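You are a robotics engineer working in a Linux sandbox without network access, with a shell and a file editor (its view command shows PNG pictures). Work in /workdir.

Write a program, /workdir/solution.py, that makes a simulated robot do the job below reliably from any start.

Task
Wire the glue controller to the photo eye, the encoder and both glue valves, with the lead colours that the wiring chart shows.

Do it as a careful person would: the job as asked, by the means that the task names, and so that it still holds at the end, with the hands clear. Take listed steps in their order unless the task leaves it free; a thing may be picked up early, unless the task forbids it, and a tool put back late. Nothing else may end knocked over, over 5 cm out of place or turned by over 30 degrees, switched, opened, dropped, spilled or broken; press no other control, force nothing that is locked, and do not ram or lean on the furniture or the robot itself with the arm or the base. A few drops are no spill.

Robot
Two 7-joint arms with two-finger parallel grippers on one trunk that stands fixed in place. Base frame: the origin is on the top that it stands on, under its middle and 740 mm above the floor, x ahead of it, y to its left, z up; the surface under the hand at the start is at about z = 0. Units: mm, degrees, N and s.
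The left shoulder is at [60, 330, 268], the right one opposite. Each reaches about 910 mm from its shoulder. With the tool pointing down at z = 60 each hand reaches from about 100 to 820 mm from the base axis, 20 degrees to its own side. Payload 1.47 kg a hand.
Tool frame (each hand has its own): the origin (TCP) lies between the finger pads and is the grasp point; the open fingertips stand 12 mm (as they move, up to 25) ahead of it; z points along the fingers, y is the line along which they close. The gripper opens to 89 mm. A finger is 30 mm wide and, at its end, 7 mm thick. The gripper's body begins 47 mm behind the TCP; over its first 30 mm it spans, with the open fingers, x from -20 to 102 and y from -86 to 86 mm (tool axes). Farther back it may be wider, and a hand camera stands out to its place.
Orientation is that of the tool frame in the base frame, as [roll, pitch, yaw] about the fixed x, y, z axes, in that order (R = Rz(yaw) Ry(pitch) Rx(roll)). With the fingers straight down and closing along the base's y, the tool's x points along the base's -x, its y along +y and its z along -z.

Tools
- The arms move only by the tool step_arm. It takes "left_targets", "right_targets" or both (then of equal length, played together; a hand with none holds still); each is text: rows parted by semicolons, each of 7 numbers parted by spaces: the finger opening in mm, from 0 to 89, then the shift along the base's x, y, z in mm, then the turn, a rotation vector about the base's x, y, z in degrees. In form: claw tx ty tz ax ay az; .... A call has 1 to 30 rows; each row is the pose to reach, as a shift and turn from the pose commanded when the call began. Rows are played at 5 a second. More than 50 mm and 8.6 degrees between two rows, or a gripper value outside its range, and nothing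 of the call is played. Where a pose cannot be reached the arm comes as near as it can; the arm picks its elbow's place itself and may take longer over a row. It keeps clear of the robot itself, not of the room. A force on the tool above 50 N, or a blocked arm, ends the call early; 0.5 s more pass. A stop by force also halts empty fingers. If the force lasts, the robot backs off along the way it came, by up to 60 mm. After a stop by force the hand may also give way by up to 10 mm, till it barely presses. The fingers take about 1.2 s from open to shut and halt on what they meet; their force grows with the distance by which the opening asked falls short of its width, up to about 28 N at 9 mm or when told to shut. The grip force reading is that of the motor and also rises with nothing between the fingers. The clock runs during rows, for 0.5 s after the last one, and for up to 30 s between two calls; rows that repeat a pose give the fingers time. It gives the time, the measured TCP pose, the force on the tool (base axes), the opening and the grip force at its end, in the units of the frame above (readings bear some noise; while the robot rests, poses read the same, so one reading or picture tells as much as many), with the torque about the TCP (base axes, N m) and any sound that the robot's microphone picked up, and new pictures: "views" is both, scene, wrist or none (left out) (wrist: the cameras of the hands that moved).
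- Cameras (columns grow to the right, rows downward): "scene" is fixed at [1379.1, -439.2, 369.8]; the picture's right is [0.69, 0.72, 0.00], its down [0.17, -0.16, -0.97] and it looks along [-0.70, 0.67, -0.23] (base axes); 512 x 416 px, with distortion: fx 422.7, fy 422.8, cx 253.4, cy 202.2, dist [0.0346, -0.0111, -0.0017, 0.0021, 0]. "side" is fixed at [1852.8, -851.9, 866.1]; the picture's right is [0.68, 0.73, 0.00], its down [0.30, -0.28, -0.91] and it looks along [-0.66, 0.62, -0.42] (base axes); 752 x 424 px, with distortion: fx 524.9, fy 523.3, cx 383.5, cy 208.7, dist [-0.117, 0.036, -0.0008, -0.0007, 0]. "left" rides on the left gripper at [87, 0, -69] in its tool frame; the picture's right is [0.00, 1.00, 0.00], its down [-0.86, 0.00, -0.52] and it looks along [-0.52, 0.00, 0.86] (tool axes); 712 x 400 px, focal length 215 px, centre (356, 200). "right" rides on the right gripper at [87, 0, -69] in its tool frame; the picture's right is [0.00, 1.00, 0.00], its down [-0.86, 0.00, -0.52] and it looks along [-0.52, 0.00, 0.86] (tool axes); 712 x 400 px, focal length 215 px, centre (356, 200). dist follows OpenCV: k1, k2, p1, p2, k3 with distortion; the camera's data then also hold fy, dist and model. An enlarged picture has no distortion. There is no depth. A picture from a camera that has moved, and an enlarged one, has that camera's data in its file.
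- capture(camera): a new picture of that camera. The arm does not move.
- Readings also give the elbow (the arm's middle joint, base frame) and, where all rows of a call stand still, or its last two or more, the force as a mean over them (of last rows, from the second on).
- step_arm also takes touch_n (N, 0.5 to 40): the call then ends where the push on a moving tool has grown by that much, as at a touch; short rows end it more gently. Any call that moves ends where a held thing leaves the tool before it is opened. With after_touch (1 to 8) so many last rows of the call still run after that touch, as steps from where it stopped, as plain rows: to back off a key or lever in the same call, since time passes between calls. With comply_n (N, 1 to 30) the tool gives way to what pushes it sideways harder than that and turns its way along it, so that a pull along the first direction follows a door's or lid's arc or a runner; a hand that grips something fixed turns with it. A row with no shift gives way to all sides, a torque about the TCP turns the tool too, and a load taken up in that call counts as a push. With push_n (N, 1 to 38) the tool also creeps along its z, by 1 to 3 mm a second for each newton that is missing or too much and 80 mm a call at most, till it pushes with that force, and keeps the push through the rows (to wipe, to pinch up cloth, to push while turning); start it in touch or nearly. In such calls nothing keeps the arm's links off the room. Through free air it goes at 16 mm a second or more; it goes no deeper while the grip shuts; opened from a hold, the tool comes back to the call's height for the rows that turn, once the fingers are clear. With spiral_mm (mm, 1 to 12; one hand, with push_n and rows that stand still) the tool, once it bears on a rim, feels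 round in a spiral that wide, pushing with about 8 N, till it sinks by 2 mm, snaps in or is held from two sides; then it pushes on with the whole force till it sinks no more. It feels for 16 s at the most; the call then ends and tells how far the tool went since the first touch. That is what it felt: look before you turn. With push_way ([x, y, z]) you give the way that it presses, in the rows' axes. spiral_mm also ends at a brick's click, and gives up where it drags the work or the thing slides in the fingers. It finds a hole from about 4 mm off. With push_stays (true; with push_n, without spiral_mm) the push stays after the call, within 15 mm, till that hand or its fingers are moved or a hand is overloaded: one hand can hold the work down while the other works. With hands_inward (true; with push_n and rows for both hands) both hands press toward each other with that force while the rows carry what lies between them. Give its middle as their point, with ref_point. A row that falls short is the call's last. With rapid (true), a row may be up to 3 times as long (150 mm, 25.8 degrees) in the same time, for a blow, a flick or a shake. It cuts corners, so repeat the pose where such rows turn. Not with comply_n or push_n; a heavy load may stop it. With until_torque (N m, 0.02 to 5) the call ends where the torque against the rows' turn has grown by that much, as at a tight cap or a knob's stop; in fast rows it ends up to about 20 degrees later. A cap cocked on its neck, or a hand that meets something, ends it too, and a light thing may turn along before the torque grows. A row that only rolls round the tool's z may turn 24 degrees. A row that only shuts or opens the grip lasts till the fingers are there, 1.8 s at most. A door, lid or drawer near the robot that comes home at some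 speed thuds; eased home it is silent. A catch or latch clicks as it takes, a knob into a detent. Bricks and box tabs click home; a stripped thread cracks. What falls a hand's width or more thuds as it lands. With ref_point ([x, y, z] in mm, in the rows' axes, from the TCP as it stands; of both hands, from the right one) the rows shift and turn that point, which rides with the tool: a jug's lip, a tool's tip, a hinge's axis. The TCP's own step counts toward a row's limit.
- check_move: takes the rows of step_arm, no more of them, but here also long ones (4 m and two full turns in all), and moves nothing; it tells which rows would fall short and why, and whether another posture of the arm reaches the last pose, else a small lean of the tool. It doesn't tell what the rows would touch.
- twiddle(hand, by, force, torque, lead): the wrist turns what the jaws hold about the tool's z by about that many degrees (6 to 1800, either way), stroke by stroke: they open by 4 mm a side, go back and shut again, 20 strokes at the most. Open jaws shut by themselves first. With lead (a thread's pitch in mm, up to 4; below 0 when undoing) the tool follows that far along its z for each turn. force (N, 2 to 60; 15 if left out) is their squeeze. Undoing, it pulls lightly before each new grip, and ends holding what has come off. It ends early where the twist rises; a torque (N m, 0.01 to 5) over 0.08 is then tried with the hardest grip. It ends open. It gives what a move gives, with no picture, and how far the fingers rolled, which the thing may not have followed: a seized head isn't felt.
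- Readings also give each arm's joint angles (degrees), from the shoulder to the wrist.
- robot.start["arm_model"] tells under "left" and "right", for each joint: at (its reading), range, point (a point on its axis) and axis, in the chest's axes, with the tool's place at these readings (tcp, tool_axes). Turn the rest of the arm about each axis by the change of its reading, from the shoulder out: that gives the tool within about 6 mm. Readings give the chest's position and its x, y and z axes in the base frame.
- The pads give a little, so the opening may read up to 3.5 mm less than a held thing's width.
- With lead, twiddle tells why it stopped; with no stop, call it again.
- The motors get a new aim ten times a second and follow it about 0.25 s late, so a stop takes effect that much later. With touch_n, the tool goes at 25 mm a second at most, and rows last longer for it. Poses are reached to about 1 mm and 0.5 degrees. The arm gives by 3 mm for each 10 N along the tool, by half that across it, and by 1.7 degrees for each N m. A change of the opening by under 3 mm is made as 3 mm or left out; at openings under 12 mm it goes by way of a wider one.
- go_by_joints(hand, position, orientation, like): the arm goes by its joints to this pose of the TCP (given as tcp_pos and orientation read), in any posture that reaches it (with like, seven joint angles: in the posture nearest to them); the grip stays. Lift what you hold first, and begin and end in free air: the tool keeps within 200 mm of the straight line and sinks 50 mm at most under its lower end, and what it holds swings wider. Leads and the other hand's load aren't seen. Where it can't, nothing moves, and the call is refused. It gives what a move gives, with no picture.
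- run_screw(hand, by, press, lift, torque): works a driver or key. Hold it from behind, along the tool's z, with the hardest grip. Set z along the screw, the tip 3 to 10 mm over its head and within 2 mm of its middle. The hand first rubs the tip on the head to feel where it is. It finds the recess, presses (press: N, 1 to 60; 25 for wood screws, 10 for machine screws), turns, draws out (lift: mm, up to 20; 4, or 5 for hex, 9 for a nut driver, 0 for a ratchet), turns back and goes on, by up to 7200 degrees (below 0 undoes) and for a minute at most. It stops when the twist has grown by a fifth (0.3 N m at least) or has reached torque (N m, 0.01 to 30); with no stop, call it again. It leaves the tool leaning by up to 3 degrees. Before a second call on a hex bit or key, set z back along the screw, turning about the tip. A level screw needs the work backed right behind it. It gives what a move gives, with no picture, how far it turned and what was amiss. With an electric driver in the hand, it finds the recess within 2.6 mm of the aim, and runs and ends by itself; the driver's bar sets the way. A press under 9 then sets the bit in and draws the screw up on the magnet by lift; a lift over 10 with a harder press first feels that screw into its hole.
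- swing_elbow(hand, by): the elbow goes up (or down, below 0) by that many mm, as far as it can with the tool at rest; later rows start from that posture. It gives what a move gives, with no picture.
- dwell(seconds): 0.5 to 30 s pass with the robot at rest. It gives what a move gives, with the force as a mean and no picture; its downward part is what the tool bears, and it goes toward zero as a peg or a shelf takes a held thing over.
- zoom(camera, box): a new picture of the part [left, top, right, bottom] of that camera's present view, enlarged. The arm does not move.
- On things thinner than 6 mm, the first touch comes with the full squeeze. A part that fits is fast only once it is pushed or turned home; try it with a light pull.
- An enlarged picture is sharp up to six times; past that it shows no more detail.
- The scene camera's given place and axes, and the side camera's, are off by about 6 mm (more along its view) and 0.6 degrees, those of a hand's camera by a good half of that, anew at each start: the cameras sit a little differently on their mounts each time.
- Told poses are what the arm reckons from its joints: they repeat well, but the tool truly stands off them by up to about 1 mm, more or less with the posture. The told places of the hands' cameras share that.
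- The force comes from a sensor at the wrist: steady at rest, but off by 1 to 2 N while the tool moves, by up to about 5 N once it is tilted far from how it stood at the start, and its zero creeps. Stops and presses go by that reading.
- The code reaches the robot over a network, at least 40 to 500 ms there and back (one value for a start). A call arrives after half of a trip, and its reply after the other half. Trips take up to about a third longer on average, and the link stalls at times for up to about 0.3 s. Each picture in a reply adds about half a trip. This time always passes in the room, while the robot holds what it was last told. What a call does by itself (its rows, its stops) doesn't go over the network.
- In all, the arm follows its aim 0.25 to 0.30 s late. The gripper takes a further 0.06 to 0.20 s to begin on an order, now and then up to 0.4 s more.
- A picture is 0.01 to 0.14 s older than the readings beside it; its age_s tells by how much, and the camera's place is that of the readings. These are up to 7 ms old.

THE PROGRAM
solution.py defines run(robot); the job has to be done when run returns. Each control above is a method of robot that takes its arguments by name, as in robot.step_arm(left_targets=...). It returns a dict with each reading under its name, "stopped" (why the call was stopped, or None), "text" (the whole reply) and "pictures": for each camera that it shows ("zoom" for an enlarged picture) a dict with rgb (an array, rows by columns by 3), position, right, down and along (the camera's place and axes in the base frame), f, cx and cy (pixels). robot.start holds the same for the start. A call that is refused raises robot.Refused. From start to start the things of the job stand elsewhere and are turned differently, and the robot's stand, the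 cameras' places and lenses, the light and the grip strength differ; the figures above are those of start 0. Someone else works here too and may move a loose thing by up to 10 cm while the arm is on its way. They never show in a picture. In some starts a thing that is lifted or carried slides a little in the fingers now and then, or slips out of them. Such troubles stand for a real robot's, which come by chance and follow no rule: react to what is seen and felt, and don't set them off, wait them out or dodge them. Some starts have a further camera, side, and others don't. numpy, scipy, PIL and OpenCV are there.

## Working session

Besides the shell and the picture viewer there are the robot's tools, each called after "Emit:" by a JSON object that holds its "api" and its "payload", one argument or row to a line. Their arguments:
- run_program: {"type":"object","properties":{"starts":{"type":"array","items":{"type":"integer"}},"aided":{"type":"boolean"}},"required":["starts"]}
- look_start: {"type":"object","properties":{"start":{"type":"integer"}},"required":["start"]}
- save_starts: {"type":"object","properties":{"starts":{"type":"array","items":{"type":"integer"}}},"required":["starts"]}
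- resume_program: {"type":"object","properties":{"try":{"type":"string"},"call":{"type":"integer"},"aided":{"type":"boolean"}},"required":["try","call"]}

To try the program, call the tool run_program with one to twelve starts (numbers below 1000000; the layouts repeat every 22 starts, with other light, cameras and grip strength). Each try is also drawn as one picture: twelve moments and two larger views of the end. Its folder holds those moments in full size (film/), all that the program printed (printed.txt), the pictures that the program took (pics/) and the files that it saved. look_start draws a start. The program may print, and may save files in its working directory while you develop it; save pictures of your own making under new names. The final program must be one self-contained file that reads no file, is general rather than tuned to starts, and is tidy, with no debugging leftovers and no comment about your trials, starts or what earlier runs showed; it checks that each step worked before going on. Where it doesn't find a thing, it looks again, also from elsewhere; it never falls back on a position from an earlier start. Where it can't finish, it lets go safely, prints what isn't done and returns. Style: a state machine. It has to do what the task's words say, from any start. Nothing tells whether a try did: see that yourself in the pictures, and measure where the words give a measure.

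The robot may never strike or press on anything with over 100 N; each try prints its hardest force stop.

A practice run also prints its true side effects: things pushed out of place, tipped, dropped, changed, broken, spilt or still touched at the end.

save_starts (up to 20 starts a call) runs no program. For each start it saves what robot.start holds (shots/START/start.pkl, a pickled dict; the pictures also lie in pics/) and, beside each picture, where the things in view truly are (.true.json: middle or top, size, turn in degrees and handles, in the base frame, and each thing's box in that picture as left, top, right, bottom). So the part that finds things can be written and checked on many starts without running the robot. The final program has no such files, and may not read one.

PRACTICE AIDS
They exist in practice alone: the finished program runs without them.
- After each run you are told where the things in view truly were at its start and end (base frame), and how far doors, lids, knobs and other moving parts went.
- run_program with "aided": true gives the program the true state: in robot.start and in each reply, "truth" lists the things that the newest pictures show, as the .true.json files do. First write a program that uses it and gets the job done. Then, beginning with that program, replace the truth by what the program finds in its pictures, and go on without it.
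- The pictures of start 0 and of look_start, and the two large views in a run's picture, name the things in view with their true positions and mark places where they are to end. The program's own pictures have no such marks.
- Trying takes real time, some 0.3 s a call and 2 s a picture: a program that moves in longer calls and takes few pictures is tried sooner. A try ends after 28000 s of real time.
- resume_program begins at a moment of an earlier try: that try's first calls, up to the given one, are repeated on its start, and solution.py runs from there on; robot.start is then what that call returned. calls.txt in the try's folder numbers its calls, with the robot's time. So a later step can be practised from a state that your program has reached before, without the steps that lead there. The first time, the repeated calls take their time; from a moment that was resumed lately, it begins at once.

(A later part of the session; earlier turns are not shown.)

```bash
cd /workdir; sed -n 278,308p src/e_job.py; cat src/d_move.py; cat src/a_head.py
```

```text
                self.cramped.append(self.task.plug.at)
                raise Trouble('the plug cannot be gripped where it is')
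            note('pick', task.hand, plug.colour, plug.at.round(1), round(plug.heading), task.socket, task.roll, task.grip[:4], round(task.cost, 1))
        self.task = task
        covered, way = (cord_on_pin, -1) if task.grip.width == 2 * BARREL_R else (cord_on_barrel, 1)
        self.take(draw=way * covered(view, self.colour, task.plug.at, level(task.plug.heading)))
        return self.lay if np.isnan(task.roll) else self.insert

    def take(self, draw=0):
        """Feel down to the bench, shut the fingers and lift; first draw the plug forward or back from under a cord."""
        rig, (_, hand, plug, grip, _, _) = self.rig, self.task
        self.missed.append(self.task)
        self.unchecked = list(self.cell.filled)
        pose = grip_pose(grip, plug.at, plug.heading)
        dip = PLAY / 2 * abs(np.sin(np.radians(grip.roll)))   # the lower finger rises by this as it shuts
        rig.opening[hand] = grip.width + PLAY
        rig.travel({hand: backed(pose, 45)})
        rig.raise_elbow(hand)
        rig.go({hand: [backed(pose, 19)]})
        if 'leant' in rig.reading['text']:
            raise Trouble('the arm touches something')
        touched = rig.feel(hand, moved(pose, UP * (dip + 1.5)), 6)
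        short = rig.pose(hand)[2] - pose[2] - dip - 1.5
        if short < (1.3 if touched else 2.5):
            rig.play({hand: rig.rows(hand, [moved(pose, -UP * (0 if touched else max(0, short)))], 5)})
        elif grip.bite - short < 3:
            raise Trouble('the fingers came down on something')
        note('  down', touched, round(short, 1), rig.force(hand))
        rig.set_fingers(hand, 0)
        note('  closed', rig.force(hand), rig.width(hand), (rig.pose(hand) - pose).round(1)[:3], 'DRAW' * abs(draw))
        self.held = grip._replace(rise=grip.rise + rig.pose(hand)[2] - pose[2])
# ---------------------------------------------------------------- moving

HOME = {'left': np.array([500, 430, 420, 0, 0, 0.0]), 'right': np.array([500, -170, 420, 0, 0, 0.0])}
PARK = {'left': np.array([480, 630, 260, 0, 0, 0.0]), 'right': np.array([480, -520, 260, 0, 0, 0.0])}


class Trouble(Exception):
    """A step did not work out."""


class Rig:
    """The two arms and their cameras."""

    def __init__(self, robot, cell):
        self.robot, self.cell, self.reading = robot, cell, robot.start
        self.aim = {hand: self.pose(hand) for hand in HANDS}   # the poses last commanded
        self.opening = {hand: min(89.0, self.width(hand)) for hand in HANDS}
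        self.mount_error = {hand: np.zeros(3) for hand in HANDS}
        self.bench_colour = {}
        self.snapped = False   # set whenever a snap is heard
        self.first = {hand: (self.aim[hand], View(robot.start['pictures'][hand], np.zeros(3), 128)) for hand in HANDS}

    def pose(self, hand):
        axes = Rotation.from_euler('xyz', [self.reading[hand + '_orientation']], degrees=True).as_matrix()
        return as_poses([self.reading[hand + '_tcp_pos']], axes)[0]

    def width(self, hand):
        return self.reading[hand + '_grip_width']

    def force(self, hand):
        return np.array(self.reading[hand + '_ft_force'])

    def twist(self, hand):
        """How far the upper arm is turned about itself; it is near zero with the elbow up."""
        return abs(self.reading[hand + '_joint angles'][2])

    def picture(self, hand, box=None):
        if box is None:
            return self.robot.capture(camera=hand)['pictures'][hand]
        return self.robot.zoom(camera=hand, box=[float(edge) for edge in box])['pictures']['zoom']

    def look(self, hand, box=None):
        return View(self.picture(hand, box), self.mount_error[hand], self.bench_colour[hand])

    def look_at(self, hand, point):
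        """An enlarged view round a point, placed by where the hand's first picture would have shown it."""
        (then, view), now, half = self.first[hand], self.pose(hand), np.array([100, 57])
        middle = view.pixels(then[:3] + tool_axes(then)[0] @ ((point - now[:3]) @ tool_axes(now)[0]))
        middle = np.clip(middle.round(), half, view.grey.shape[::-1] - half)
        return self.look(hand, (*(middle - half), *(middle + half)))

    def rows(self, hand, way, pace):
        """Poses at most pace apart from the present aim along the way, turning within the wrist's range."""
        corners = np.array([self.aim[hand], *way])
        arm = bearing(corners[:, :3] - self.cell.shoulder[hand])
        corners[:, 3] = arm + wrap(corners[:, 3] - arm)
        rows = []
        for a, b in zip(corners, corners[1:]):
            turn = abs(b[3] - a[3]) + np.linalg.norm(b[4:] - a[4:])
            rows += list(np.linspace(a, b, 2 + int(max(np.linalg.norm(b[:3] - a[:3]) / pace, turn / 8)))[1:])
        return rows

    def play(self, rows, **options):
        """Play each hand's rows together; returns why they were stopped, or None."""
        count = max(map(len, rows.values()))
        rows = {hand: np.array(list(own) + [own[-1]] * (count - len(own))) for hand, own in rows.items()}
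        for first in range(0, count, 30):
            targets = {}
            for hand, own in rows.items():
                part, aim = own[first:first + 30], self.aim[hand]
                turns = Rotation.from_matrix(tool_axes(part) @ tool_axes(aim)[0].T).as_rotvec(degrees=True)
                targets[hand + '_targets'] = '; '.join(
                    ' '.join(f'{value:.2f}' for value in (self.opening[hand], *shift, *turn))
                    for shift, turn in zip(part[:, :3] - aim[:3], turns))
            self.reading = self.robot.step_arm(**targets, **options)
            self.snapped |= 'snap' in self.reading['text']
            stopped = self.reading['stopped']
            for hand, own in rows.items():
                self.aim[hand] = self.pose(hand) if stopped or 'push_n' in options else own[first:first + 30][-1]
            if stopped:
                return stopped
        return None

    def miss(self, hand, pose):
        """How far the hand is from a pose; a degree counts as a millimetre."""
        off = self.pose(hand) - pose
        off[3] = wrap(off[3])
        return np.linalg.norm(off)

    def go(self, ways, pace=45, **options):
        """Move through free air along each hand's way, and make sure that the hands arrive."""
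        for _ in range(3):
            stopped = self.play({hand: self.rows(hand, way, pace) for hand, way in ways.items()}, **options)
            if stopped:
                raise Trouble(f'a move was stopped: {stopped}')
            ways = {hand: way[-1:] for hand, way in ways.items() if self.miss(hand, way[-1]) > 2}
            if not ways:
                return
            self.aim.update({hand: self.pose(hand) for hand in ways})
        if max(self.miss(hand, way[-1]) for hand, way in ways.items()) > 5:
            raise Trouble('a pose is out of reach')

    def route(self, hand, goal, outline):
        """A way to the goal that keeps clear of chart and devices: straight, else over points higher or nearer."""
        start, shoulder = self.aim[hand], self.cell.shoulder[hand]

        def aside(pose, shift, inward):
            return moved(pose, shift + inward * unit((shoulder - pose[:3]) * [1, 1, 0]))

        ways = [[goal]]
        for shift, inward in product(((0, 0, 0), (35, 0, 0), (0, 0, 60), (0, 0, 130)), (0, 40, 90)):
            first, last = aside(start, np.array(shift), inward), aside(goal, np.array(shift), inward)
            ways += [[first, goal], [last, goal], [first, last, goal]]
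        worst = []
        for way in ways:
            worst.append(self.cell.margin(hand, self.rows(hand, way, 15), outline).min())
            if worst[-1] > -2:
                return way
        if max(worst) < min(-2, self.cell.margin(hand, start, outline)[0]) - 5:
            raise Trouble('there is no clear way')
        return ways[int(np.argmax(worst))]

    def travel(self, goals):
        """Take empty hands to their goals."""
        self.go({hand: self.route(hand, goal, hand_outline(max(self.opening[hand], self.width(hand))))
                 for hand, goal in goals.items()})

    def go_home(self, hand):
        """Go by the joints to the home pose, into the posture with the elbow up."""
        turn = bearing(HOME[hand][:3] - self.cell.shoulder[hand]) * (-1 if hand == 'left' else 1)
        self.reading = self.robot.go_by_joints(hand=hand, position=HOME[hand][:3].tolist(), orientation=[180, 0, 0],
                                               like=[turn, 0, 0, 90, 0, 90, turn])
        self.aim[hand] = self.pose(hand)

    def raise_elbow(self, hand):
        """Swing an elbow that has drifted aside back up, if it is near the chart."""
        if self.twist(hand) > 15 and self.cell.chart_distance(np.array(self.reading[hand + '_elbow'])) < 180:
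            note('  swing from', self.reading[hand + '_joint angles'])
            self.reading = self.robot.swing_elbow(hand=hand, by=80)
            note('  swing to', self.reading[hand + '_joint angles'], self.miss(hand, self.aim[hand]).round(1))

    def feel(self, hand, goal, force, pace=5):
        """Go slowly toward the goal; returns whether a touch ended the move."""
        return self.play({hand: self.rows(hand, [goal], pace)}, touch_n=force) is not None

    def set_fingers(self, hand, opening):
        self.opening[hand] = opening
        self.play({hand: [self.aim[hand]]})

    def search(self, hand):
        """Feel round for the hole that a pin has missed."""
        self.play({hand: [self.aim[hand]] * 4}, push_n=10, push_way=[-1, 0, 0], spiral_mm=7)

    def push(self, hand, force, rows):
        """Press toward the devices, and a little onto the plug so as not to ride off it."""
        way = 0.08 * tool_axes(self.aim[hand])[0, :, 2] - [1, 0, 0]
        self.play({hand: [self.aim[hand]] * rows}, push_n=force, push_way=way.tolist(), comply_n=1)

    def ease(self, hand, extra):
        """A push leaves the arm aiming far past the hand; pressing on to a touch sets its aim back and unloads it."""
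        for _ in range(2):
            if self.force(hand)[0] < 6 or self.feel(hand, moved(self.aim[hand], (-6, 0, 0)), extra, pace=1.5):
                break
        self.aim[hand] = self.pose(hand)


"""Wire a glue controller to its photo eye, encoder and two glue valves.

The robot reads the lead colours off the wiring chart, finds the sockets and
the leads with its hand cameras, and pushes the eight plugs home one by one.
A plug that cannot be gripped well enough for that is first moved to a better
place.  Units: mm, degrees, N; base frame unless said otherwise.
"""
from collections import Counter, namedtuple
from functools import partial
from itertools import product

import cv2
import numpy as np
from scipy.ndimage import distance_transform_edt, map_coordinates, maximum_filter
from scipy.sparse.csgraph import dijkstra
from scipy.spatial.transform import Rotation

HANDS = ('left', 'right')
UP = np.array([0.0, 0.0, 1.0])

# The chart's rows from the top, which is also the order of the controller's sockets.
ROWS = (('GLUE 1', 'VALVE A'), ('TRIGGER', 'PHOTO EYE'), ('GLUE 2', 'VALVE B'), ('SPEED', 'ENCODER'))
WORK_ORDER = ('PHOTO EYE', 'ENCODER', 'VALVE A', 'VALVE B')
HOUSINGS = {'red': 'VALVE A', 'yellow': 'PHOTO EYE', 'blue': 'VALVE B', 'black': 'ENCODER'}
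# Each colour's hue, the half width of its range, and its strength against the grey of the bench.
HUES = {'red': (2, 19, 0.87), 'yellow': (46, 19, 1.27), 'green': (135, 35, 0.48), 'blue': (221, 30, 0.8)}

SOCKET_Z = 45.0          # height of the sockets; they all face along +x
SOCKET_PITCH = 54.0
BARREL_R, BARREL_HALF = 7.0, 14.0   # a plug is placed by its barrel's middle and its pin's heading
PIN_R, PIN_LENGTH = 3.2, 30.0
BOOT_END = 24.0
CORD_R, CORD_LENGTH = 2.25, 600.0
FINGER_TIP, FINGER_HALF, FINGER_THICK = 25.0, 15.5, 7.0

Plug = namedtuple('Plug', 'colour at heading score')
Chart = namedtuple('Chart', 'top across downward colours')


# ---------------------------------------------------------------- geometry

def unit(v):
    return v / np.linalg.norm(v, axis=-1, keepdims=True)


def level(heading):
    """Level unit vectors with these headings."""
    a = np.radians(heading)
    return np.stack([np.cos(a), np.sin(a), np.zeros_like(a)], -1)


def bearing(v):
    return np.degrees(np.arctan2(v[..., 1], v[..., 0]))


def wrap(angle):
    return (angle + 180) % 360 - 180


def lattice(*axes):
    """All combinations of the values on the axes, one to a row."""
    return np.stack(np.meshgrid(*axes, indexing='ij'), -1).reshape(-1, len(axes)).astype(float)


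def span(half, step):
    return np.arange(-half, half + step / 2, step)


def climb(score, start, stages):
    """Maximise score(candidates) on ever finer lattices; a stage lists (half width, step) by parameter."""
    best = np.asarray(start, float)
    for stage in stages:
        tries = best + lattice(*(span(*axis) for axis in stage))
        scores = score(tries)
        best = tries[scores.argmax()]
    return best, float(scores.max())


def tool_axes(poses):
    """Axes of poses (x, y, z, heading of the tool's x, lean of the fingers toward +x and toward +y)."""
    poses = np.atleast_2d(poses)
    x = level(poses[:, 3])
    upright = np.stack([x, np.cross(-UP, x), np.broadcast_to(-UP, x.shape)], -1)
    lean = np.column_stack([poses[:, 5], -poses[:, 4], np.zeros(len(poses))])
    return Rotation.from_rotvec(lean, degrees=True).as_matrix() @ upright


def as_poses(points, axes):
    """The inverse of tool_axes."""
    z = axes[:, :, 2]
    lean = unit(z[:, :2] + 1e-12) * np.degrees(np.arccos(np.clip(-z[:, 2:], -1, 1)))
    back = Rotation.from_rotvec(np.column_stack([-lean[:, 1], lean[:, 0], np.zeros(len(z))]), degrees=True)
    return np.column_stack([points, bearing(back.apply(axes[:, :, 0])), lean])


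def moved(pose, shift):
    out = np.array(pose, float)
    out[..., :3] += shift
    return out


def backed(poses, distance):
    """The poses drawn back along the fingers."""
    return moved(poses, -distance * tool_axes(poses)[:, :, 2].reshape(np.shape(poses)[:-1] + (3,)))
```

```bash
cd /workdir; cat src/c_plan.py; cat src/z_dev.py; cat dev/build.sh
```

```text
# ---------------------------------------------------------------- reach and clearance

def shoulder_of(start, hand):
    """The middle of a shoulder joint: it lies on the first joint's axis, which stands upright."""
    points = np.array(start['arm_model'][hand]['point'])
    return np.array(start['chest position']) + np.array([*points[0, :2], points[1, 2]]) @ start['chest axes']


def arm_shape(shoulder, tcp, fingers):
    """The arm with its elbow up: the reach it has left, and balls (middles, radii) that cover its links."""
    upper, fore = 297.7, 351.2
    flange = tcp - 247 * fingers
    forearm = unit((flange - shoulder) * [1, 1, 0]) - 0.3 * UP
    for _ in range(5):
        wrist = flange - 76 * unit(forearm - (forearm * fingers).sum(1, keepdims=True) * fingers)
        line = wrist - shoulder
        length = np.linalg.norm(line, axis=1, keepdims=True)
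        outward, rise = unit(line * [1, 1, 0]), np.arcsin(line[:, 2:] / length)
        d = np.clip(length, 100, upper + fore)
        first = rise + np.arccos(np.clip((upper ** 2 + d ** 2 - fore ** 2) / (2 * upper * d), -1, 1))
        second = rise - np.arccos(np.clip((fore ** 2 + d ** 2 - upper ** 2) / (2 * fore * d), -1, 1))
        to_elbow, tube, forearm = (outward * np.cos(a) + UP * np.sin(a)
                                   for a in (first, first + 0.178, second - 0.2225))
    elbow, aside = shoulder + upper * to_elbow, 55 * np.cross(outward, UP)
    balls = ([(shoulder + k * tube, 50) for k in (100, 135, 170, 205)]
             + [((shoulder + 205 * tube + elbow) / 2, 48), (elbow + aside, 48), (elbow, 48), (elbow - aside, 48)]
             + [(wrist - k * forearm, 44) for k in (280, 210, 140, 70)] + [(wrist, 55), (flange, 48)])
    wrist_bend = np.degrees(np.arccos(np.clip((forearm * fingers).sum(1), -1, 1)))
    spare = np.minimum(upper + fore - 6 - length[:, 0], wrist_bend - 12)
    return spare, np.stack([b[0] for b in balls], 1), np.array([b[1] for b in balls])


def hand_outline(opening):
    """Points on fingers, knuckles, body and camera, in the tool's frame."""
    w = opening / 2
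    knuckles = ((16, -18), (34, -31), (52, -45), (46, -62))
    body = (([-20, 24], -46, 6), ([-23, 25], -60, 5), ([-25, 27], -75, 5), ([-37, 35], -140, 3))
    camera = ((-56, -81), (50, -79), (72, -77), (87, -69), (101, -62), (112, -80))
    half = np.vstack([lattice([-FINGER_HALF, 0, FINGER_HALF], [w + FINGER_THICK], [FINGER_TIP, 4, -17]),
                      lattice([-8, 8], [w + 14], [15]),
                      *(lattice([-14, 14], [w + y], [z]) for y, z in knuckles),
                      *(lattice(x, np.linspace(0, 51, count), [z]) for x, z, count in body),
                      *(lattice([x], [0, 20], [z]) for x, z in camera)])
    return np.vstack([half, half[half[:, 1] > 0] * [1, -1, 1]])


def box_distance(points, boxes):
    """Distance from each point to the nearest box, below zero inside."""
    nearest = np.full(points.shape[:-1], np.inf)
    for low, high in boxes:
        out = np.maximum(low - points, points - high)
        nearest = np.minimum(nearest, np.linalg.norm(np.maximum(out, 0), axis=-1) + np.minimum(out.max(-1), 0))
    return nearest


class Cell:
    """What is known of the workplace."""

    def __init__(self, start):
        self.shoulder = {hand: shoulder_of(start, hand) for hand in HANDS}
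        self.chart = None
        self.bench = None
        self.sockets = {}
        self.filled = set()

    @property
    def face(self):
        return np.median([place[0] for place in self.sockets.values()])

    def boxes(self):
        """Boxes round the devices and the plugs in them."""
        boxes = []
        for name, (x, y, _) in self.sockets.items():
            if name in HOUSINGS.values():
                boxes += [((x - 58, y - 28, -50), (x, y + 28, 97)), ((x - 40, y - 12, 0), (x - 14, y + 12, 125))]
            elif name == ROWS[0][0]:
                boxes.append(((x - 125, y - 32, -50), (x - 1, y + 3 * SOCKET_PITCH + 32, 112)))
                boxes.append(((x - 90, y - 10, 0), (x - 35, y + 3 * SOCKET_PITCH + 10, 122)))
            if name in self.filled:
                boxes.append(((x, y - 7, SOCKET_Z - 7), (x + 40, y + 7, SOCKET_Z + 7)))
        return np.array(boxes).reshape(-1, 2, 3)

    def chart_distance(self, points):
        if self.chart is None:
            return points[..., 2] - 275 + np.maximum(0, abs(points[..., 0] - 290) - 150) * 9
        top, across, downward, _ = self.chart
        d = points - top
        on = np.clip(d @ across, -210, 210)[..., None] * across + np.clip(d @ downward, 0, 297)[..., None] * downward
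        return np.linalg.norm(d - on, axis=-1)

    def margin(self, hand, poses, outline=None):
        """By how much each pose is within reach and clear of chart, devices and bench."""
        poses = np.atleast_2d(poses)
        axes, shoulder = tool_axes(poses), self.shoulder[hand]
        spare, balls, radii = arm_shape(shoulder, poses[:, :3], axes[:, :, 2])
        twist = abs(wrap(poses[:, 3] - bearing(balls[:, -1] - shoulder)))
        margin = np.min([spare, 155 - twist, (self.chart_distance(balls) - radii).min(1) - 12], axis=0)
        worth = margin > -30
        if outline is not None and worth.any():
            boxes = self.boxes()
            points = poses[worth, None, :3] + outline @ axes[worth].transpose(0, 2, 1)
            margin[worth] = np.min([margin[worth], box_distance(points, boxes).min(1) - 3,
                                    (box_distance(balls[worth, -4:], boxes) - radii[-4:]).min(1) - 10,
                                    self.chart_distance(points).min(1) - 25,
                                    points[:, outline[:, 2] < -30, 2].min(1) - 22], axis=0)
        return margin

    def within_reach(self, hand, pose):
        """The pose, or the nearest one to look from that is drawn up and in toward the shoulder."""
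        inward = unit((self.shoulder[hand] - pose[:3]) * [1, 1, 0])
        poses = np.array([moved(pose, way * inward + up * UP) for way, up in lattice(range(0, 200, 15), (0, 40, 90))])
        return poses[np.argmax(self.margin(hand, poses, hand_outline(2 * BARREL_R + PLAY)) >= 0)]

    def hides(self, eye, point):
        """Whether a device or a plug in it stands between the eye and the point."""
        return box_distance(np.linspace(point, eye, 60), self.boxes()).min() < 4


# ---------------------------------------------------------------- ways to grip a plug

# along, rise: the TCP's place along the plug's axis and over it; bite: how far the fingertips pass the axis;
# steady: good enough to set the pin into a socket; firm: good enough to push the plug home, too.
Grip = namedtuple('Grip', 'pitch roll flip width along rise bite steady firm cost')
PLAY = 12.0      # the fingers come down this much wider than what they take
HOVER = 80.0
STAND_OFF, HALF_IN = PIN_LENGTH + 16, 12.0   # how far a plug stands out from its seat


def make_grip(on_pin, flip, pitch, roll, height):
    """A grip with the lowest corner of the closed fingers at this height, or None if it takes too little."""
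    width = 2 * (PIN_R if on_pin else BARREL_R)
    p, r = np.radians([abs(pitch), abs(roll)])
    bite = (BARREL_R - height - (width / 2 + FINGER_THICK) * np.sin(r)) / np.cos(r)
    way, slope, edge = 1 if pitch >= 0 else -1, np.tan(p) + 1e-9, 2 * FINGER_HALF * np.cos(p)
    toe, heel = min(edge, bite / slope), bite * slope
    steady = not on_pin and not flip and -10 < pitch < 20 and bite > 3.3
    firm = steady and 3 < pitch < 13 and abs(roll) < 13 and toe > 22
    if firm:
        corner = BARREL_HALF - 8 - edge
    elif on_pin:
        corner = BARREL_HALF + 3.5 + ((bite + 6) * slope if way > 0 else min(edge, (bite + 6) / slope))
    else:
        corner = -way * (toe - heel) / 2
    ends = np.clip(sorted([corner + way * toe, corner - way * heel]), -BARREL_HALF, BARREL_HALF + PIN_LENGTH)
    if bite < 1.7 or ends[1] - ends[0] < 4:
        return None
    cost = (abs(roll) / 10 + abs(pitch - 4) / 20 + 0.6 * max(0, 4 - bite) + 8 / (ends[1] - ends[0])
            + flip + 1.5 * on_pin)
    return Grip(pitch, roll, flip, width, corner + way * (edge / 2 - FINGER_TIP * np.sin(p)),
                FINGER_TIP * np.cos(p) + FINGER_HALF * np.sin(p) - bite, bite, steady, firm, cost)


def all_grips():
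    ways = product((False, True), (False, True), (4, 7, 10, 0, 17, 25, 33, 42, -8, -17, -25, -33, -42),
                   range(-28, 29, 4), (False, True))
    grips = (make_grip(on_pin, flip, pitch, roll, 4.8 if over_cord else -0.2)
             for on_pin, flip, pitch, roll, over_cord in ways)
    return [grip for grip in grips if grip]


def cord_grip(pitch):
    p, bite = np.radians(pitch), CORD_R + 0.7
    return Grip(pitch, 0, False, 2 * CORD_R, np.sign(p) * FINGER_HALF * np.cos(p) - FINGER_TIP * np.sin(p),
                FINGER_TIP * np.cos(p) + FINGER_HALF * abs(np.sin(p)) - bite, bite, False, False, 0)


GRIPS = all_grips()
BEST_GRIP = min(GRIPS, key=lambda grip: grip.cost)
CORD_GRIPS = [cord_grip(pitch) for pitch in (0, 13, -13, 25, -25)]
BOOT_GRIP = Grip(4, 0, False, 2 * PIN_R, -BARREL_HALF - FINGER_HALF - 5, FINGER_TIP - 8, 8, False, False, 0)


def grip_poses(grips, at, heading):
    """The tool's poses for grips on plugs; one of either serves for all of the other."""
    pitch, roll, flip, _, along, rise = np.array([g[:6] for g in grips], float).T
    heading, roll, pitch, flip = np.broadcast_arrays(heading, roll, pitch, flip)
    rolled = Rotation.from_euler('ZX', np.column_stack([heading, roll]), degrees=True)
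    turn = Rotation.from_euler('YZ', np.column_stack([180 - pitch, 180 * flip]), degrees=True)
    offset = np.broadcast_to(np.column_stack([along, np.zeros(len(along)), rise]), (len(roll), 3))
    return as_poses(at + rolled.apply(offset.copy()), (rolled * turn).as_matrix())


def grip_pose(grip, at, heading):
    return grip_poses([grip], at, np.atleast_1d(heading))[0]


def slipped(grip, slide, tilt):
    """The grip after the plug has slid forward and tilted its pin up."""
    along, rise, _ = Rotation.from_euler('z', -tilt, degrees=True).apply([grip.along - slide, grip.rise, 0])
    return grip._replace(pitch=grip.pitch - tilt, along=along, rise=rise)


def held_outline(grip):
    """The hand's outline with the plug in its fingers."""
    pose = grip_pose(grip, np.zeros(3), 0)
    plug = lattice([-BOOT_END, 0, BARREL_HALF, BARREL_HALF + PIN_LENGTH], [0], [-BARREL_R])
    return np.vstack([hand_outline(grip.width), (plug - pose[:3]) @ tool_axes(pose)[0]])


def axis_distance(points, plug, behind=BOOT_END):
    """Level distance from a plug's axis."""
    d, ahead = (points - plug.at) * [1, 1, 0], level(plug.heading)
    return np.linalg.norm(d - np.clip(d @ ahead, -behind, BARREL_HALF + PIN_LENGTH)[..., None] * ahead, axis=-1)


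def clutter(poses, widths, plug, view, others):
    """For each grip, how much of the fingers' way down and shut is taken by cords and other plugs."""
    marks = lattice(span(FINGER_HALF + 1, 5.5), [-1, 1], np.linspace(0, PLAY / 2 + FINGER_THICK + 1, 6))
    y = marks[:, 1] * (widths[:, None] / 2 + marks[:, 2])
    sole = np.stack([np.broadcast_to(marks[:, 0], y.shape), y, np.full(y.shape, FINGER_TIP)], -1)
    points = poses[:, None, :3] + sole @ tool_axes(poses).transpose(0, 2, 1)
    height, ground = points[..., 2], points * [1, 1, 0] + 3 * UP
    own = axis_distance(ground, plug, behind=BOOT_END + 20) < BARREL_R + 4
    cord = np.max([view.read(tint, ground) * ~(own & (name == plug.colour)) for name, tint in view.tint.items()], axis=0)
    taken = (cord > 0.3) * np.where(height < 4.7, 1, 0.15 * (height < 16))
    for other in others:
        taken += (axis_distance(ground, other) < BARREL_R + 4) * (height < 16) * 2
    return 3 * np.minimum(taken.sum(1), 1) + 0.15 * taken.sum(1)


def usable(cell, hand, poses, opening, slack=0):
    """Which grip poses the hand can take, coming down along its fingers."""
    outline = hand_outline(opening)
    good = np.ones(len(poses), bool)
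    for distance in (0, HOVER, HOVER / 2):
        if good.any():
            good[good] = cell.margin(hand, backed(poses[good], distance), outline) >= -slack
    return good


def socket_rolls(cell, hand, socket, grips):
    """For each grip, the least roll about the plug with which the hand brings it into the socket, or NaN."""
    rolls = np.full(len(grips), np.nan)
    for roll in (0, 12, -12, 22, -22, 32, -32):
        poses = grip_poses([grip._replace(roll=roll) for grip in grips], seat_of(cell.sockets[socket]), 180.0)
        good = np.isnan(rolls) & [grip.steady for grip in grips]
        for shift, outline in (((-4, 0, 0), None), ((STAND_OFF + 2, 0, 0), None), ((STAND_OFF + 2, 0, 40), None),
                               ((HALF_IN, 0, 0), hand_outline(2 * BARREL_R + PLAY))):
            if good.any():
                good[good] = cell.margin(hand, moved(poses[good], shift), outline) >= 3
        rolls[good] = roll
    return rolls


def elbow_room(views, plugs, places):
    """Distance from these places on the bench to the nearest cord, plug or unseen spot."""
    low = places.reshape(-1, 3).min(0)[:2] - 40
    xs, ys = (np.arange(a, b + 40, 2.0) for a, b in zip(low, places.reshape(-1, 3).max(0)))
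    ground = lattice(xs, ys, [3])
    taken = nearest_reading(views, [sum(v.tint.values()) for v in views], ground, 1) > 0.15
    for plug in plugs:
        taken |= axis_distance(ground, plug) < BARREL_R
    room = 2 * distance_transform_edt(~taken.reshape(len(xs), len(ys)))
    return map_coordinates(room, np.moveaxis((places[..., :2] - low) / 2, -1, 0), order=1)


def good_places(cell, views, plugs, socket):
    """Free places (x, y, heading) from which a plug can go straight into the socket, with their room."""
    low, high = cell.bench
    places = lattice(np.arange(cell.face + 85, high[0] - 60, 15), np.arange(low[1] + 80, high[1] - 80, 20),
                     np.arange(-150, 181, 30))
    at = places * [1, 1, 0] + BARREL_R * UP
    body = at[:, None] + np.array([-35, -20, -5, 10, 25, 40])[:, None] * level(places[:, 2])[:, None]
    room = np.minimum(elbow_room(views, plugs, body) + [8, 0, 0, 0, 8, 12], 27).min(1)
    places, at, room = places[room > 14], at[room > 14], room[room > 14]
    good = np.zeros(len(places), bool)
    for hand in HANDS:
        if len(places) and np.isfinite(socket_rolls(cell, hand, socket, [BEST_GRIP])[0]):
            poses = grip_poses([BEST_GRIP], at, places[:, 2])
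            good |= (cell.margin(hand, poses) > 8) & (cell.margin(hand, backed(poses, HOVER)) > 8)
    return places[good], room[good]




# ---- development only
import pickle, time, traceback
_notes = open('notes.txt', 'w')
_rec = []
def note(*a):
    with np.printoptions(suppress=True, precision=1):
        _notes.write(f'[{len(_rec)}] ' + ' '.join(str(x) for x in a).replace('np.float64', '') + '\n'); _notes.flush()
_print = print
def print(*a):
    note('PRINT', *a)
    if not str(a[0]).startswith('chart'): _print(*a)
def _slim(r):
    r = dict(r)
    r['pictures'] = {k: dict(p, rgb=cv2.imencode('.jpg', p['rgb'], [1, 96])[1]) for k, p in r.get('pictures', {}).items()}
    return r
class _Spy:
    def __init__(s, robot):
        s._r = robot; s.start = robot.start; s.Refused = robot.Refused
    def __getattr__(s, name):
        def call(**kw):
            r = getattr(s._r, name)(**kw)
            _rec.append((name, kw, _slim(r)))
            if r.get('stopped') and 'touch_n' not in kw: note('STOPPED', r['stopped'])
            return r
        return call
_run = run
def run(robot):
    t0 = time.time()
    try:
        _run(_Spy(robot))
    except Exception:
        note(traceback.format_exc()); raise
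    finally:
        note('real', round(time.time() - t0))
        pickle.dump((_slim(robot.start), _rec), open('log.pkl', 'wb'))
#!/bin/sh
# build.sh: development build; build.sh final: the program alone
cd /workdir
cat src/a_head.py src/b_see.py src/c_plan.py src/d_move.py src/e_job.py > dev/sol.py
if [ "$1" = final ]; then sed '/^ *note(/d' dev/sol.py | sed -e :a -e '/^\n*$/{$d;N;ba' -e '}' > solution.py
else cat dev/sol.py src/z_dev.py > solution.py; fi
echo "def note(*a): print(*a)" >> dev/sol.py
python3 -c "import sys; sys.path.insert(0,'dev'); import sol"
```

```bash
cd /workdir/dev; cat calls.py t_post2.py lg.py t_multi.py mkres.py; python3 calls.py 030_start59 left 121 150; python3 t_post2.py 030_start59 left 60 160
```

```text
from lg import *
st,rec=load(sys.argv[1]); h=sys.argv[2]
for i in range(int(sys.argv[3])-1,int(sys.argv[4])):
    n,kw,r=rec[i]
    if n=='step_arm':
        t=kw.get(h+'_targets','').split('; ')
        print(i+1,len(t),t[-1],{k:v for k,v in kw.items() if 'targets' not in k and k!='push_way'} or '',r['t'],r[h+'_tcp_pos'],r[h+'_orientation'],r[h+'_ft_force'],r[h+'_grip_width'],(r['stopped'] or '')[30:70],[l for l in r['text'].split('\n') if 'heard' in l] or '')
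from lg import *
import sol
from sol import *
d=sys.argv[1]; st,rec=load(d)
for i in range(int(sys.argv[3])-1,int(sys.argv[4])):
    n,kw,r=rec[i]
    if n in('zoom','capture'): continue
    for h in sys.argv[2].split(','):
        sh=shoulder_of(st,h)
        p,ax=pose(r,h)
        _,b,_=arm_shape(sh,p[None],ax[None,:,2])
        print(i+1,h[0],p.round(),np.round(r[h+'_orientation']),np.round(r[h+'_joint angles']),np.round(r[h+'_elbow']),round(np.linalg.norm(b[0,6]-r[h+'_elbow'])))
import pickle, cv2, numpy as np, sys
sys.path.insert(0,'/workdir/dev')
def load(d):
    st, rec = pickle.load(open(f'/workdir/runs/{d}/log.pkl','rb'))
    return st, rec
def pic(reply, key=None):
    p = reply['pictures']; p = p[key] if key else next(iter(p.values()))
    rgb = p['rgb']
    if rgb.ndim < 3: rgb = cv2.imdecode(rgb, 1)
    return dict(p, rgb=rgb)
def pose(reply, hand):
    import sol
    from scipy.spatial.transform import Rotation
    ax = Rotation.from_euler('xyz',[reply[hand+'_orientation']],degrees=True).as_matrix()
    return np.array(reply[hand+'_tcp_pos']), ax[0]
def png(d, rec, i):
    """Picture of call i (1-based) without JPEG loss, if saved."""
    import glob
    p = pic(rec[i-1][2]); k = sum(len(r['pictures']) for _, _, r in rec[:i-1])
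    fs = [f for f in sorted(glob.glob(f'/workdir/runs/{d}/pics/*.png')) if '/000_' not in f]
    for f in fs[max(0, k-3):k+4]:
        im = cv2.imread(f)[..., ::-1]
        if im.shape == p['rgb'].shape and abs(im.astype(int) - p['rgb']).mean() < 4: return dict(p, rgb=im.copy())
    return p
"""t_multi.py ncols scale RUN:call ..."""
from lg import *
from grid import grid
ims=[]; cache={}
for a in sys.argv[3:]:
    d,i=a.split(':'); i=int(i)
    if d not in cache: cache[d]=load(d)
    st,rec=cache[d]
    while not rec[i-1][2]['pictures']: i-=1
    im=pic(rec[i-1][2])['rgb'][...,::-1].copy(); cv2.putText(im,f"{d.split('start')[1]}:{i}",(5,25),0,0.9,(255,0,255),2); ims.append(im)
grid(ims,int(sys.argv[1]),'/workdir/view/show.png',float(sys.argv[2]))
"""mkres.py RUN call survey_call 'python setup; state=...' : builds solution.py that resumes the job there."""
from lg import *
import sol, t_tow, os
from t_s2 import calib
d,call,sv,setup=sys.argv[1],int(sys.argv[2]),int(sys.argv[3]),sys.argv[4]
j=t_tow.restore(d,sv); st,rec=load(d); C=calib(rec)
data=dict(start=dict(st,pictures={k:dict(p,rgb=cv2.imdecode(p['rgb'],1)) for k,p in st['pictures'].items()}),
  sockets=j.cell.sockets,chart=tuple(j.cell.chart),bench=j.cell.bench,filled=j.cell.filled,colour_of=j.colour_of,C=C,
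  views=[(png(d,rec,k+1),rec[k][1]['camera']) for k in (sv-2,sv-1)],loose=[tuple(p) for p in j.loose])
last=[r for n,kw,r in rec[:call] if 'left_tcp_pos' in r][-1]; data['last']={k:v for k,v in last.items() if k!='pictures'}
import base64,zlib
blob=base64.b85encode(zlib.compress(pickle.dumps(data))).decode()
src=open('/workdir/solution.py').read().replace("_run = run\n", f'''
import base64, zlib
def _run(robot):
    D = pickle.loads(zlib.decompress(base64.b85decode({blob!r})))
    real = robot.start; robot.start = D['start']
    j = Job(robot); c, rig = j.cell, j.rig
    c.sockets, c.chart, c.bench, c.filled, j.colour_of = D['sockets'], Chart(*D['chart']), D['bench'], D['filled'], D['colour_of']
    rig.reading = D['last']
    for h in HANDS:
        rig.mount_error[h], rig.bench_colour[h] = D['C'][h]; rig.aim[h] = rig.pose(h); rig.opening[h] = min(89, rig.width(h))
    j.views = [View(p, *D['C'][h]) for p, h in D['views']]; j.loose = [Plug(*p) for p in D['loose']]
    {setup}
    j.get_ready = state
    j.run()
''')
open('/workdir/solution.py','w').write(src)
122 13 18.40 -152.74 -83.12 -180.20 -23.80 -19.01 36.88  238.4 [445.6, 426.9, 89.8] [147.8, -28.9, 52.0] [-1.2, 0.2, 0.6] 20.0  
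124 3 18.40 26.38 -4.42 -27.21 14.56 -1.25 -6.57  241.2 [471.2, 422.1, 63.1] [159.3, -40.1, 39.0] [-1.2, 0.2, 0.2] 20.0  
125 1 18.40 18.02 2.53 -18.57 -0.00 0.00 0.00  242.3 [489.8, 424.6, 44.4] [158.9, -40.1, 38.9] [-1.3, 0.1, 0.5] 20.0  
126 4 18.40 13.17 1.85 -10.42 0.00 0.00 -0.00 {'touch_n': 6} 244.0 [502.6, 426.1, 34.3] [159.0, -40.1, 38.9] [-1.4, 0.2, 0.3] 20.0  
127 1 18.40 0.00 0.00 -3.86 0.00 0.00 0.00  245.0 [502.5, 426.4, 31.8] [159.0, -40.2, 39.0] [-2.7, 0.3, 4.6] 19.6  
128 1 0.00 0.00 0.00 0.00 0.00 0.00 0.00  246.6 [502.3, 426.4, 29.7] [159.0, -40.2, 38.9] [-1.3, 0.5, 0.1] 6.4  
129 4 0.00 -55.44 -7.77 57.85 0.00 0.00 0.00 {'touch_n': 12} 250.7 [447.3, 418.8, 87.8] [159.0, -40.2, 38.9] [-1.2, 0.2, 0.3] 6.4  
130 27 0.00 220.62 -92.14 -23.00 9.07 14.24 64.56 {'touch_n': 12} 269.1 [595.5, 307.0, 193.8] [179.8, -41.8, 90.2] [-0.7, -0.3, -1.3] 6.4  
131 5 0.00 72.45 20.45 -129.21 0.20 0.15 -0.07 {'touch_n': 12} 270.3 [599.0, 309.3, 184.8] [179.6, -42.2, 89.8] [-0.6, -0.1, -0.6] 6.4  
132 5 0.00 68.95 18.15 -120.21 -0.20 0.30 0.47 {'touch_n': 12} 271.5 [601.6, 310.9, 176.3] [179.2, -41.9, 90.1] [-0.6, 0.0, -1.3] 6.4  
133 21 0.00 -129.93 111.90 -113.93 -8.70 -13.72 -64.15 {'touch_n': 12} 281.8 [382.8, 390.2, 150.3] [161.1, -37.0, 43.4] [-1.2, 0.3, 0.0] 6.4  
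134 5 0.00 88.87 32.60 -87.93 0.70 -3.42 -5.83 {'touch_n': 12} 288.4 [471.9, 422.7, 62.4] [158.8, -40.3, 38.8] [-1.4, 0.1, 0.7] 6.4  
135 1 0.00 20.79 2.91 -21.43 0.00 0.00 -0.00 {'touch_n': 12} 290.4 [492.3, 425.8, 40.9] [158.9, -40.3, 38.8] [-1.1, 0.2, 0.3] 6.4  
136 3 0.00 10.40 1.46 -10.72 -0.00 -0.00 0.00 {'touch_n': 5} 291.8 [502.5, 427.7, 30.0] [158.9, -40.4, 38.8] [-1.8, 0.5, 0.6] 6.4  
137 1 18.40 0.00 0.00 0.00 0.00 0.00 0.00  293.2 [502.7, 427.3, 31.0] [158.8, -40.4, 38.8] [-1.5, 0.4, 3.3] 18.0  
138 2 18.40 -55.44 -7.77 57.15 0.00 0.00 -0.00  294.4 [446.8, 419.9, 86.9] [159.0, -40.3, 38.8] [-0.9, 0.9, 0.0] 18.0  
139 11 20.00 190.53 -18.88 162.62 11.27 23.05 -27.38  298.2 [370.5, 401.5, 87.7] [158.9, -40.2, 38.6] [-0.5, 0.4, 0.2] 20.8  
140 8 20.00 267.45 -0.98 162.30 11.26 23.16 -27.01  301.4 [638.0, 400.8, 249.8] [-179.6, -22.1, 0.2] [-0.6, 0.0, 0.3] 20.8  
143 3 20.00 -40.00 110.00 20.00 -0.00 0.00 0.00  304.7 [598.0, 510.5, 269.9] [-179.8, -22.1, 0.2] [-0.7, 0.7, 0.2] 20.8  
146 13 18.40 -97.95 -80.52 150.00 0.00 22.00 -0.00  309.1 [542.0, 464.4, 354.7] [-179.9, -9.9, 0.0] [-0.6, 0.6, 0.1] 18.0  
147 10 18.40 -42.00 -34.40 65.30 -0.10 9.90 -0.01  310.2 [539.0, 463.3, 356.3] [-179.5, -9.5, 0.0] [-0.4, 0.8, -0.1] 18.0  
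148 9 18.40 -39.00 -33.30 63.70 -0.50 9.50 -0.04  311.2 [536.6, 460.4, 358.4] [-179.9, -9.1, 0.5] [-0.4, 0.6, 0.3] 18.0  
149 4 20.00 101.35 -59.88 -108.40 -0.04 -12.90 -0.52  313.7 [637.8, 401.5, 250.3] [-179.7, -22.1, -0.2] [-0.5, 0.7, 0.0] 20.8  
60 l [480. 629. 260.] [-180.   -0.    0.] [-24.   8. -12. 103.   2.  70. -37.] [138. 377. 552.] 7
61 l [480. 629. 260.] [-180.   -0.    0.] [-24.   8. -12. 103.   2.  70. -37.] [138. 377. 552.] 7
62 l [638. 399. 250.] [-180.  -22.    0.] [ -8.   6.   0. 114.   4.  38. -10.] [143. 341. 554.] 1
65 l [480. 629. 260.] [180.  -0.   0.] [-23.   8. -13. 102.   2.  70. -37.] [138. 377. 551.] 7
67 l [480. 629. 260.] [180.  -0.   0.] [-23.   8. -13. 102.   2.  70. -37.] [138. 377. 551.] 7
68 l [480. 629. 260.] [180.  -0.   0.] [-23.   8. -13. 102.   2.  70. -37.] [138. 377. 551.] 7
69 l [480. 629. 260.] [180.  -0.   0.] [-23.   8. -13. 102.   2.  70. -37.] [138. 377. 551.] 7
70 l [480. 629. 260.] [180.  -0.   0.] [-23.   8. -13. 102.   2.  70. -37.] [138. 377. 551.] 7
71 l [480. 629. 260.] [180.  -0.   0.] [-23.   8. -13. 102.   2.  70. -37.] [138. 377. 551.] 7
72 l [480. 629. 260.] [180.  -0.   0.] [-23.   8. -13. 102.   2.  70. -37.] [138. 377. 551.] 7
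73 l [480. 629. 260.] [180.  -0.   0.] [-23.   8. -13. 102.   2.  70. -37.] [138. 377. 551.] 7
75 l [481. 629. 260.] [180.  -0.   0.] [-23.   8. -13. 102.   2.  70. -37.] [139. 377. 551.] 8
76 l [480. 629. 260.] [180.  -0.   0.] [-23.   8. -13. 102.   2.  70. -37.] [138. 377. 551.] 7
77 l [480. 629. 260.] [180.  -0.   0.] [-23.   8. -13. 102.   2.  70. -37.] [138. 377. 551.] 7
78 l [480. 629. 260.] [180.  -0.   0.] [-23.   8. -13. 102.   2.  70. -37.] [138. 377. 551.] 7
79 l [480. 629. 260.] [180.  -0.   0.] [-23.   8. -13. 102.   2.  70. -37.] [138. 377. 551.] 7
80 l [480. 629. 260.] [180.  -0.   0.] [-23.   8. -13. 102.   2.  70. -37.] [138. 377. 551.] 7
81 l [638. 399. 250.] [180. -22.   0.] [ -7.   6.  -0. 114.   5.  38. -10.] [143. 341. 554.] 0
84 l [610. 285. 100.] [-156.   -0.   68.] [12. 44. -6. 74. -2. 86. 75.] [296. 287. 445.] 12
86 l [585. 292.  71.] [-164.    3.   67.] [ 9. 34. -5. 95.  1. 68. 70.] [265. 302. 482.] 10
87 l [579. 293.  47.] [-164.    4.   67.] [ 9. 35. -5. 98.  1. 64. 70.] [269. 301. 478.] 12
88 l [572. 294.  31.] [-164.    4.   67.] [  9.  36.  -5. 100.   1.  61.  70.] [271. 301. 476.] 12
89 l [573. 294.  29.] [-164.    3.   67.] [  9.  36.  -5. 100.   1.  61.  70.] [272. 301. 475.] 11
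90 l [572. 294.  27.] [-164.    4.   67.] [ 9. 36. -5. 99.  2. 61. 70.] [273. 302. 474.] 11
91 l [595. 290. 105.] [-164.    4.   67.] [ 9. 33. -5. 90.  1. 73. 70.] [262. 303. 485.] 10
92 l [653. 202.  73.] [180.   4.  90.] [16. 36. -6. 94.  9. 50. 96.] [267. 276. 475.] 13
93 l [654. 200.  43.] [180.   4.  90.] [16. 39. -6. 94. 10. 47. 95.] [277. 273. 464.] 13
94 l [654. 199.  29.] [180.   4.  90.] [16. 40. -5. 94. 10. 45. 95.] [282. 272. 458.] 13
95 l [653. 199.  29.] [180.   4.  90.] [16. 40. -5. 94. 10. 45. 95.] [282. 272. 458.] 13
96 l [653. 204. 108.] [180.   4.  90.] [16. 33. -7. 93.  9. 54. 96.] [255. 279. 487.] 13
97 l [638. 399. 250.] [180. -22.   0.] [ -6.   6.  -2. 114.   5.  38. -11.] [143. 340. 554.] 1
100 l [644. 322. 106.] [-180.    4.   52.] [ 4. 31. -6. 95.  7. 57. 48.] [255. 320. 492.] 10
102 l [643. 321.  71.] [-180.    4.   51.] [ 4. 34. -5. 96.  7. 53. 46.] [267. 320. 482.] 10
103 l [642. 319.  46.] [-180.    4.   51.] [ 4. 36. -5. 97.  8. 49. 46.] [275. 319. 474.] 10
104 l [642. 318.  29.] [180.   4.  51.] [ 4. 38. -4. 98.  8. 47. 46.] [281. 318. 468.] 11
105 l [643. 317.  28.] [180.   4.  51.] [ 4. 38. -4. 98.  8. 47. 46.] [281. 318. 467.] 11
106 l [645. 316.  29.] [180.   3.  51.] [ 4. 38. -4. 98.  8. 47. 46.] [281. 318. 467.] 10
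107 l [644. 322. 106.] [-180.    4.   51.] [ 4. 31. -5. 95.  7. 57. 47.] [256. 320. 492.] 10
108 l [639. 494.  68.] [-180.    4.    0.] [-15.  38.  -1.  89.  -0.  56. -15.] [275. 387. 466.] 3
110 l [627. 494.  68.] [180.   3.   0.] [-15.  36.  -1.  94.  -0.  53. -16.] [266. 386. 476.] 2
111 l [609. 495.  68.] [-180.    3.    0.] [-15.  32.  -1.  99.  -0.  51. -16.] [253. 384. 488.] 3
112 l [584. 495.  69.] [-180.   -1.   -0.] [-17.  26.  -1. 110.   1.  43. -18.] [229. 382. 507.] 1
113 l [584. 495.  69.] [-180.   -1.   -0.] [-17.  26.  -1. 110.   1.  43. -18.] [229. 382. 508.] 1
114 l [584. 495.  69.] [-180.   -1.   -0.] [-17.  26.  -1. 110.   1.  43. -18.] [229. 381. 508.] 2
115 l [601. 495. 144.] [-180.   -1.   -0.] [-16.  22.  -1. 102.   1.  55. -18.] [214. 375. 519.] 2
116 l [638. 400. 250.] [-180.  -22.   -0.] [-11.   6.   3. 113.   4.  39. -10.] [144. 343. 553.] 2
119 l [598. 511. 271.] [180. -22.  -0.] [-19.   3.  -2. 113.  11.  43. -28.] [125. 354. 558.] 1
122 l [446. 427.  90.] [148. -29.  52.] [   3.   -5.  -15.  153.  139.   12. -107.] [ 83. 343. 565.] 9
124 l [471. 422.  63.] [159. -40.  39.] [   2.    4.  -14.  148.  169.   16. -148.] [131. 340. 557.] 5
125 l [490. 425.  44.] [159. -40.  39.] [   2.   10.  -13.  145.  167.   19. -146.] [162. 339. 548.] 13
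126 l [503. 426.  34.] [159. -40.  39.] [   2.   14.  -13.  142.  168.   20. -145.] [179. 338. 541.] 18
127 l [502. 426.  32.] [159. -40.  39.] [   2.   14.  -13.  142.  168.   21. -146.] [181. 338. 540.] 18
128 l [502. 426.  30.] [159. -40.  39.] [   2.   14.  -13.  142.  168.   21. -146.] [183. 338. 539.] 19
129 l [447. 419.  88.] [159. -40.  39.] [   2.   -5.  -15.  152.  169.   12. -150.] [ 87. 342. 564.] 7
130 l [596. 307. 194.] [180. -42.  90.] [ 21.  70. -14.  26. 153. -96. -75.] [337. 235. 322.] 234
131 l [599. 309. 185.] [180. -42.  90.] [ 21.  70. -14.  27. 152. -95. -75.] [338. 236. 318.] 233
132 l [602. 311. 176.] [179. -42.  90.] [ 21.  72. -13.  26. 152. -94. -74.] [339. 237. 313.] 234
133 l [383. 390. 150.] [161. -37.  43.] [ 29. -30. -11. 174.  85. -26. -39.] [-22. 388. 548.] 82
134 l [472. 423.  62.] [159. -40.  39.] [ 103.  -40. -113.  164.   26.  -53.  -24.] [154. 516. 481.] 188
135 l [492. 426.  41.] [159. -40.  39.] [ 110.  -46. -119.  159.   24.  -55.  -27.] [179. 529. 455.] 199
136 l [502. 428.  30.] [159. -40.  39.] [ 112.  -48. -122.  156.   23.  -55.  -28.] [190. 533. 442.] 201
137 l [503. 427.  31.] [159. -40.  39.] [ 112.  -48. -122.  156.   24.  -56.  -28.] [190. 533. 442.] 202
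138 l [447. 420.  87.] [159. -40.  39.] [  91.  -31. -100.  170.   26.  -48.  -19.] [115. 486. 515.] 161
139 l [370. 402.  88.] [159. -40.  39.] [ 83. -88. -91. 178.  44. -88. -67.] [ 75. 627. 275.] 424
140 l [638. 401. 250.] [-180.  -22.    0.] [ 138.  -66.  -83.   70.   99.  -85. -149.] [290. 470. 394.] 253
143 l [598. 510. 270.] [-180.  -22.    0.] [ 123.  -66.  -78.   71.  102.  -87. -161.] [248. 523. 395.] 266
146 l [542. 464. 355.] [-180.  -10.    0.] [ 139.  -43. -116.   50.  140.  -95. -176.] [255. 435. 468.] 211
147 l [539. 463. 356.] [-180.  -10.    0.] [ 139.  -42. -116.   50.  140.  -95. -175.] [253. 434. 469.] 211
148 l [537. 460. 358.] [-180.   -9.    0.] [ 139.  -42. -115.   50.  140.  -96. -174.] [253. 433. 470.] 211
149 l [638. 402. 250.] [-180.  -22.   -0.] [ 143.  -46. -118.   67.  134.  -67. -162.] [268. 430. 456.] 182
152 l [598. 510. 270.] [-180.  -22.   -0.] [ 126.  -47. -110.   67.  134.  -70. -174.] [231. 484. 457.] 197
153 l [598. 510. 270.] [-180.  -22.   -0.] [ 126.  -47. -110.   67.  134.  -70. -174.] [231. 484. 457.] 197
154 l [598. 510. 270.] [-180.  -22.   -0.] [ 126.  -47. -110.   67.  134.  -70. -174.] [231. 484. 457.] 197
157 l [541. 464. 355.] [-180.  -10.   -0.] [ 138.  -43. -114.   51.  139.  -94. -175.] [253. 437. 468.] 212
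158 l [539. 462. 357.] [-180.  -10.   -0.] [ 139.  -43. -114.   51.  139.  -95. -175.] [252. 435. 469.] 211
159 l [536. 460. 359.] [-180.  -10.   -0.] [ 138.  -42. -114.   52.  139.  -95. -174.] [249. 436. 472.] 211
160 l [638. 399. 250.] [180. -22.   0.] [ 145.  -45. -121.   65.  136.  -67. -163.] [271. 425. 456.] 180
```

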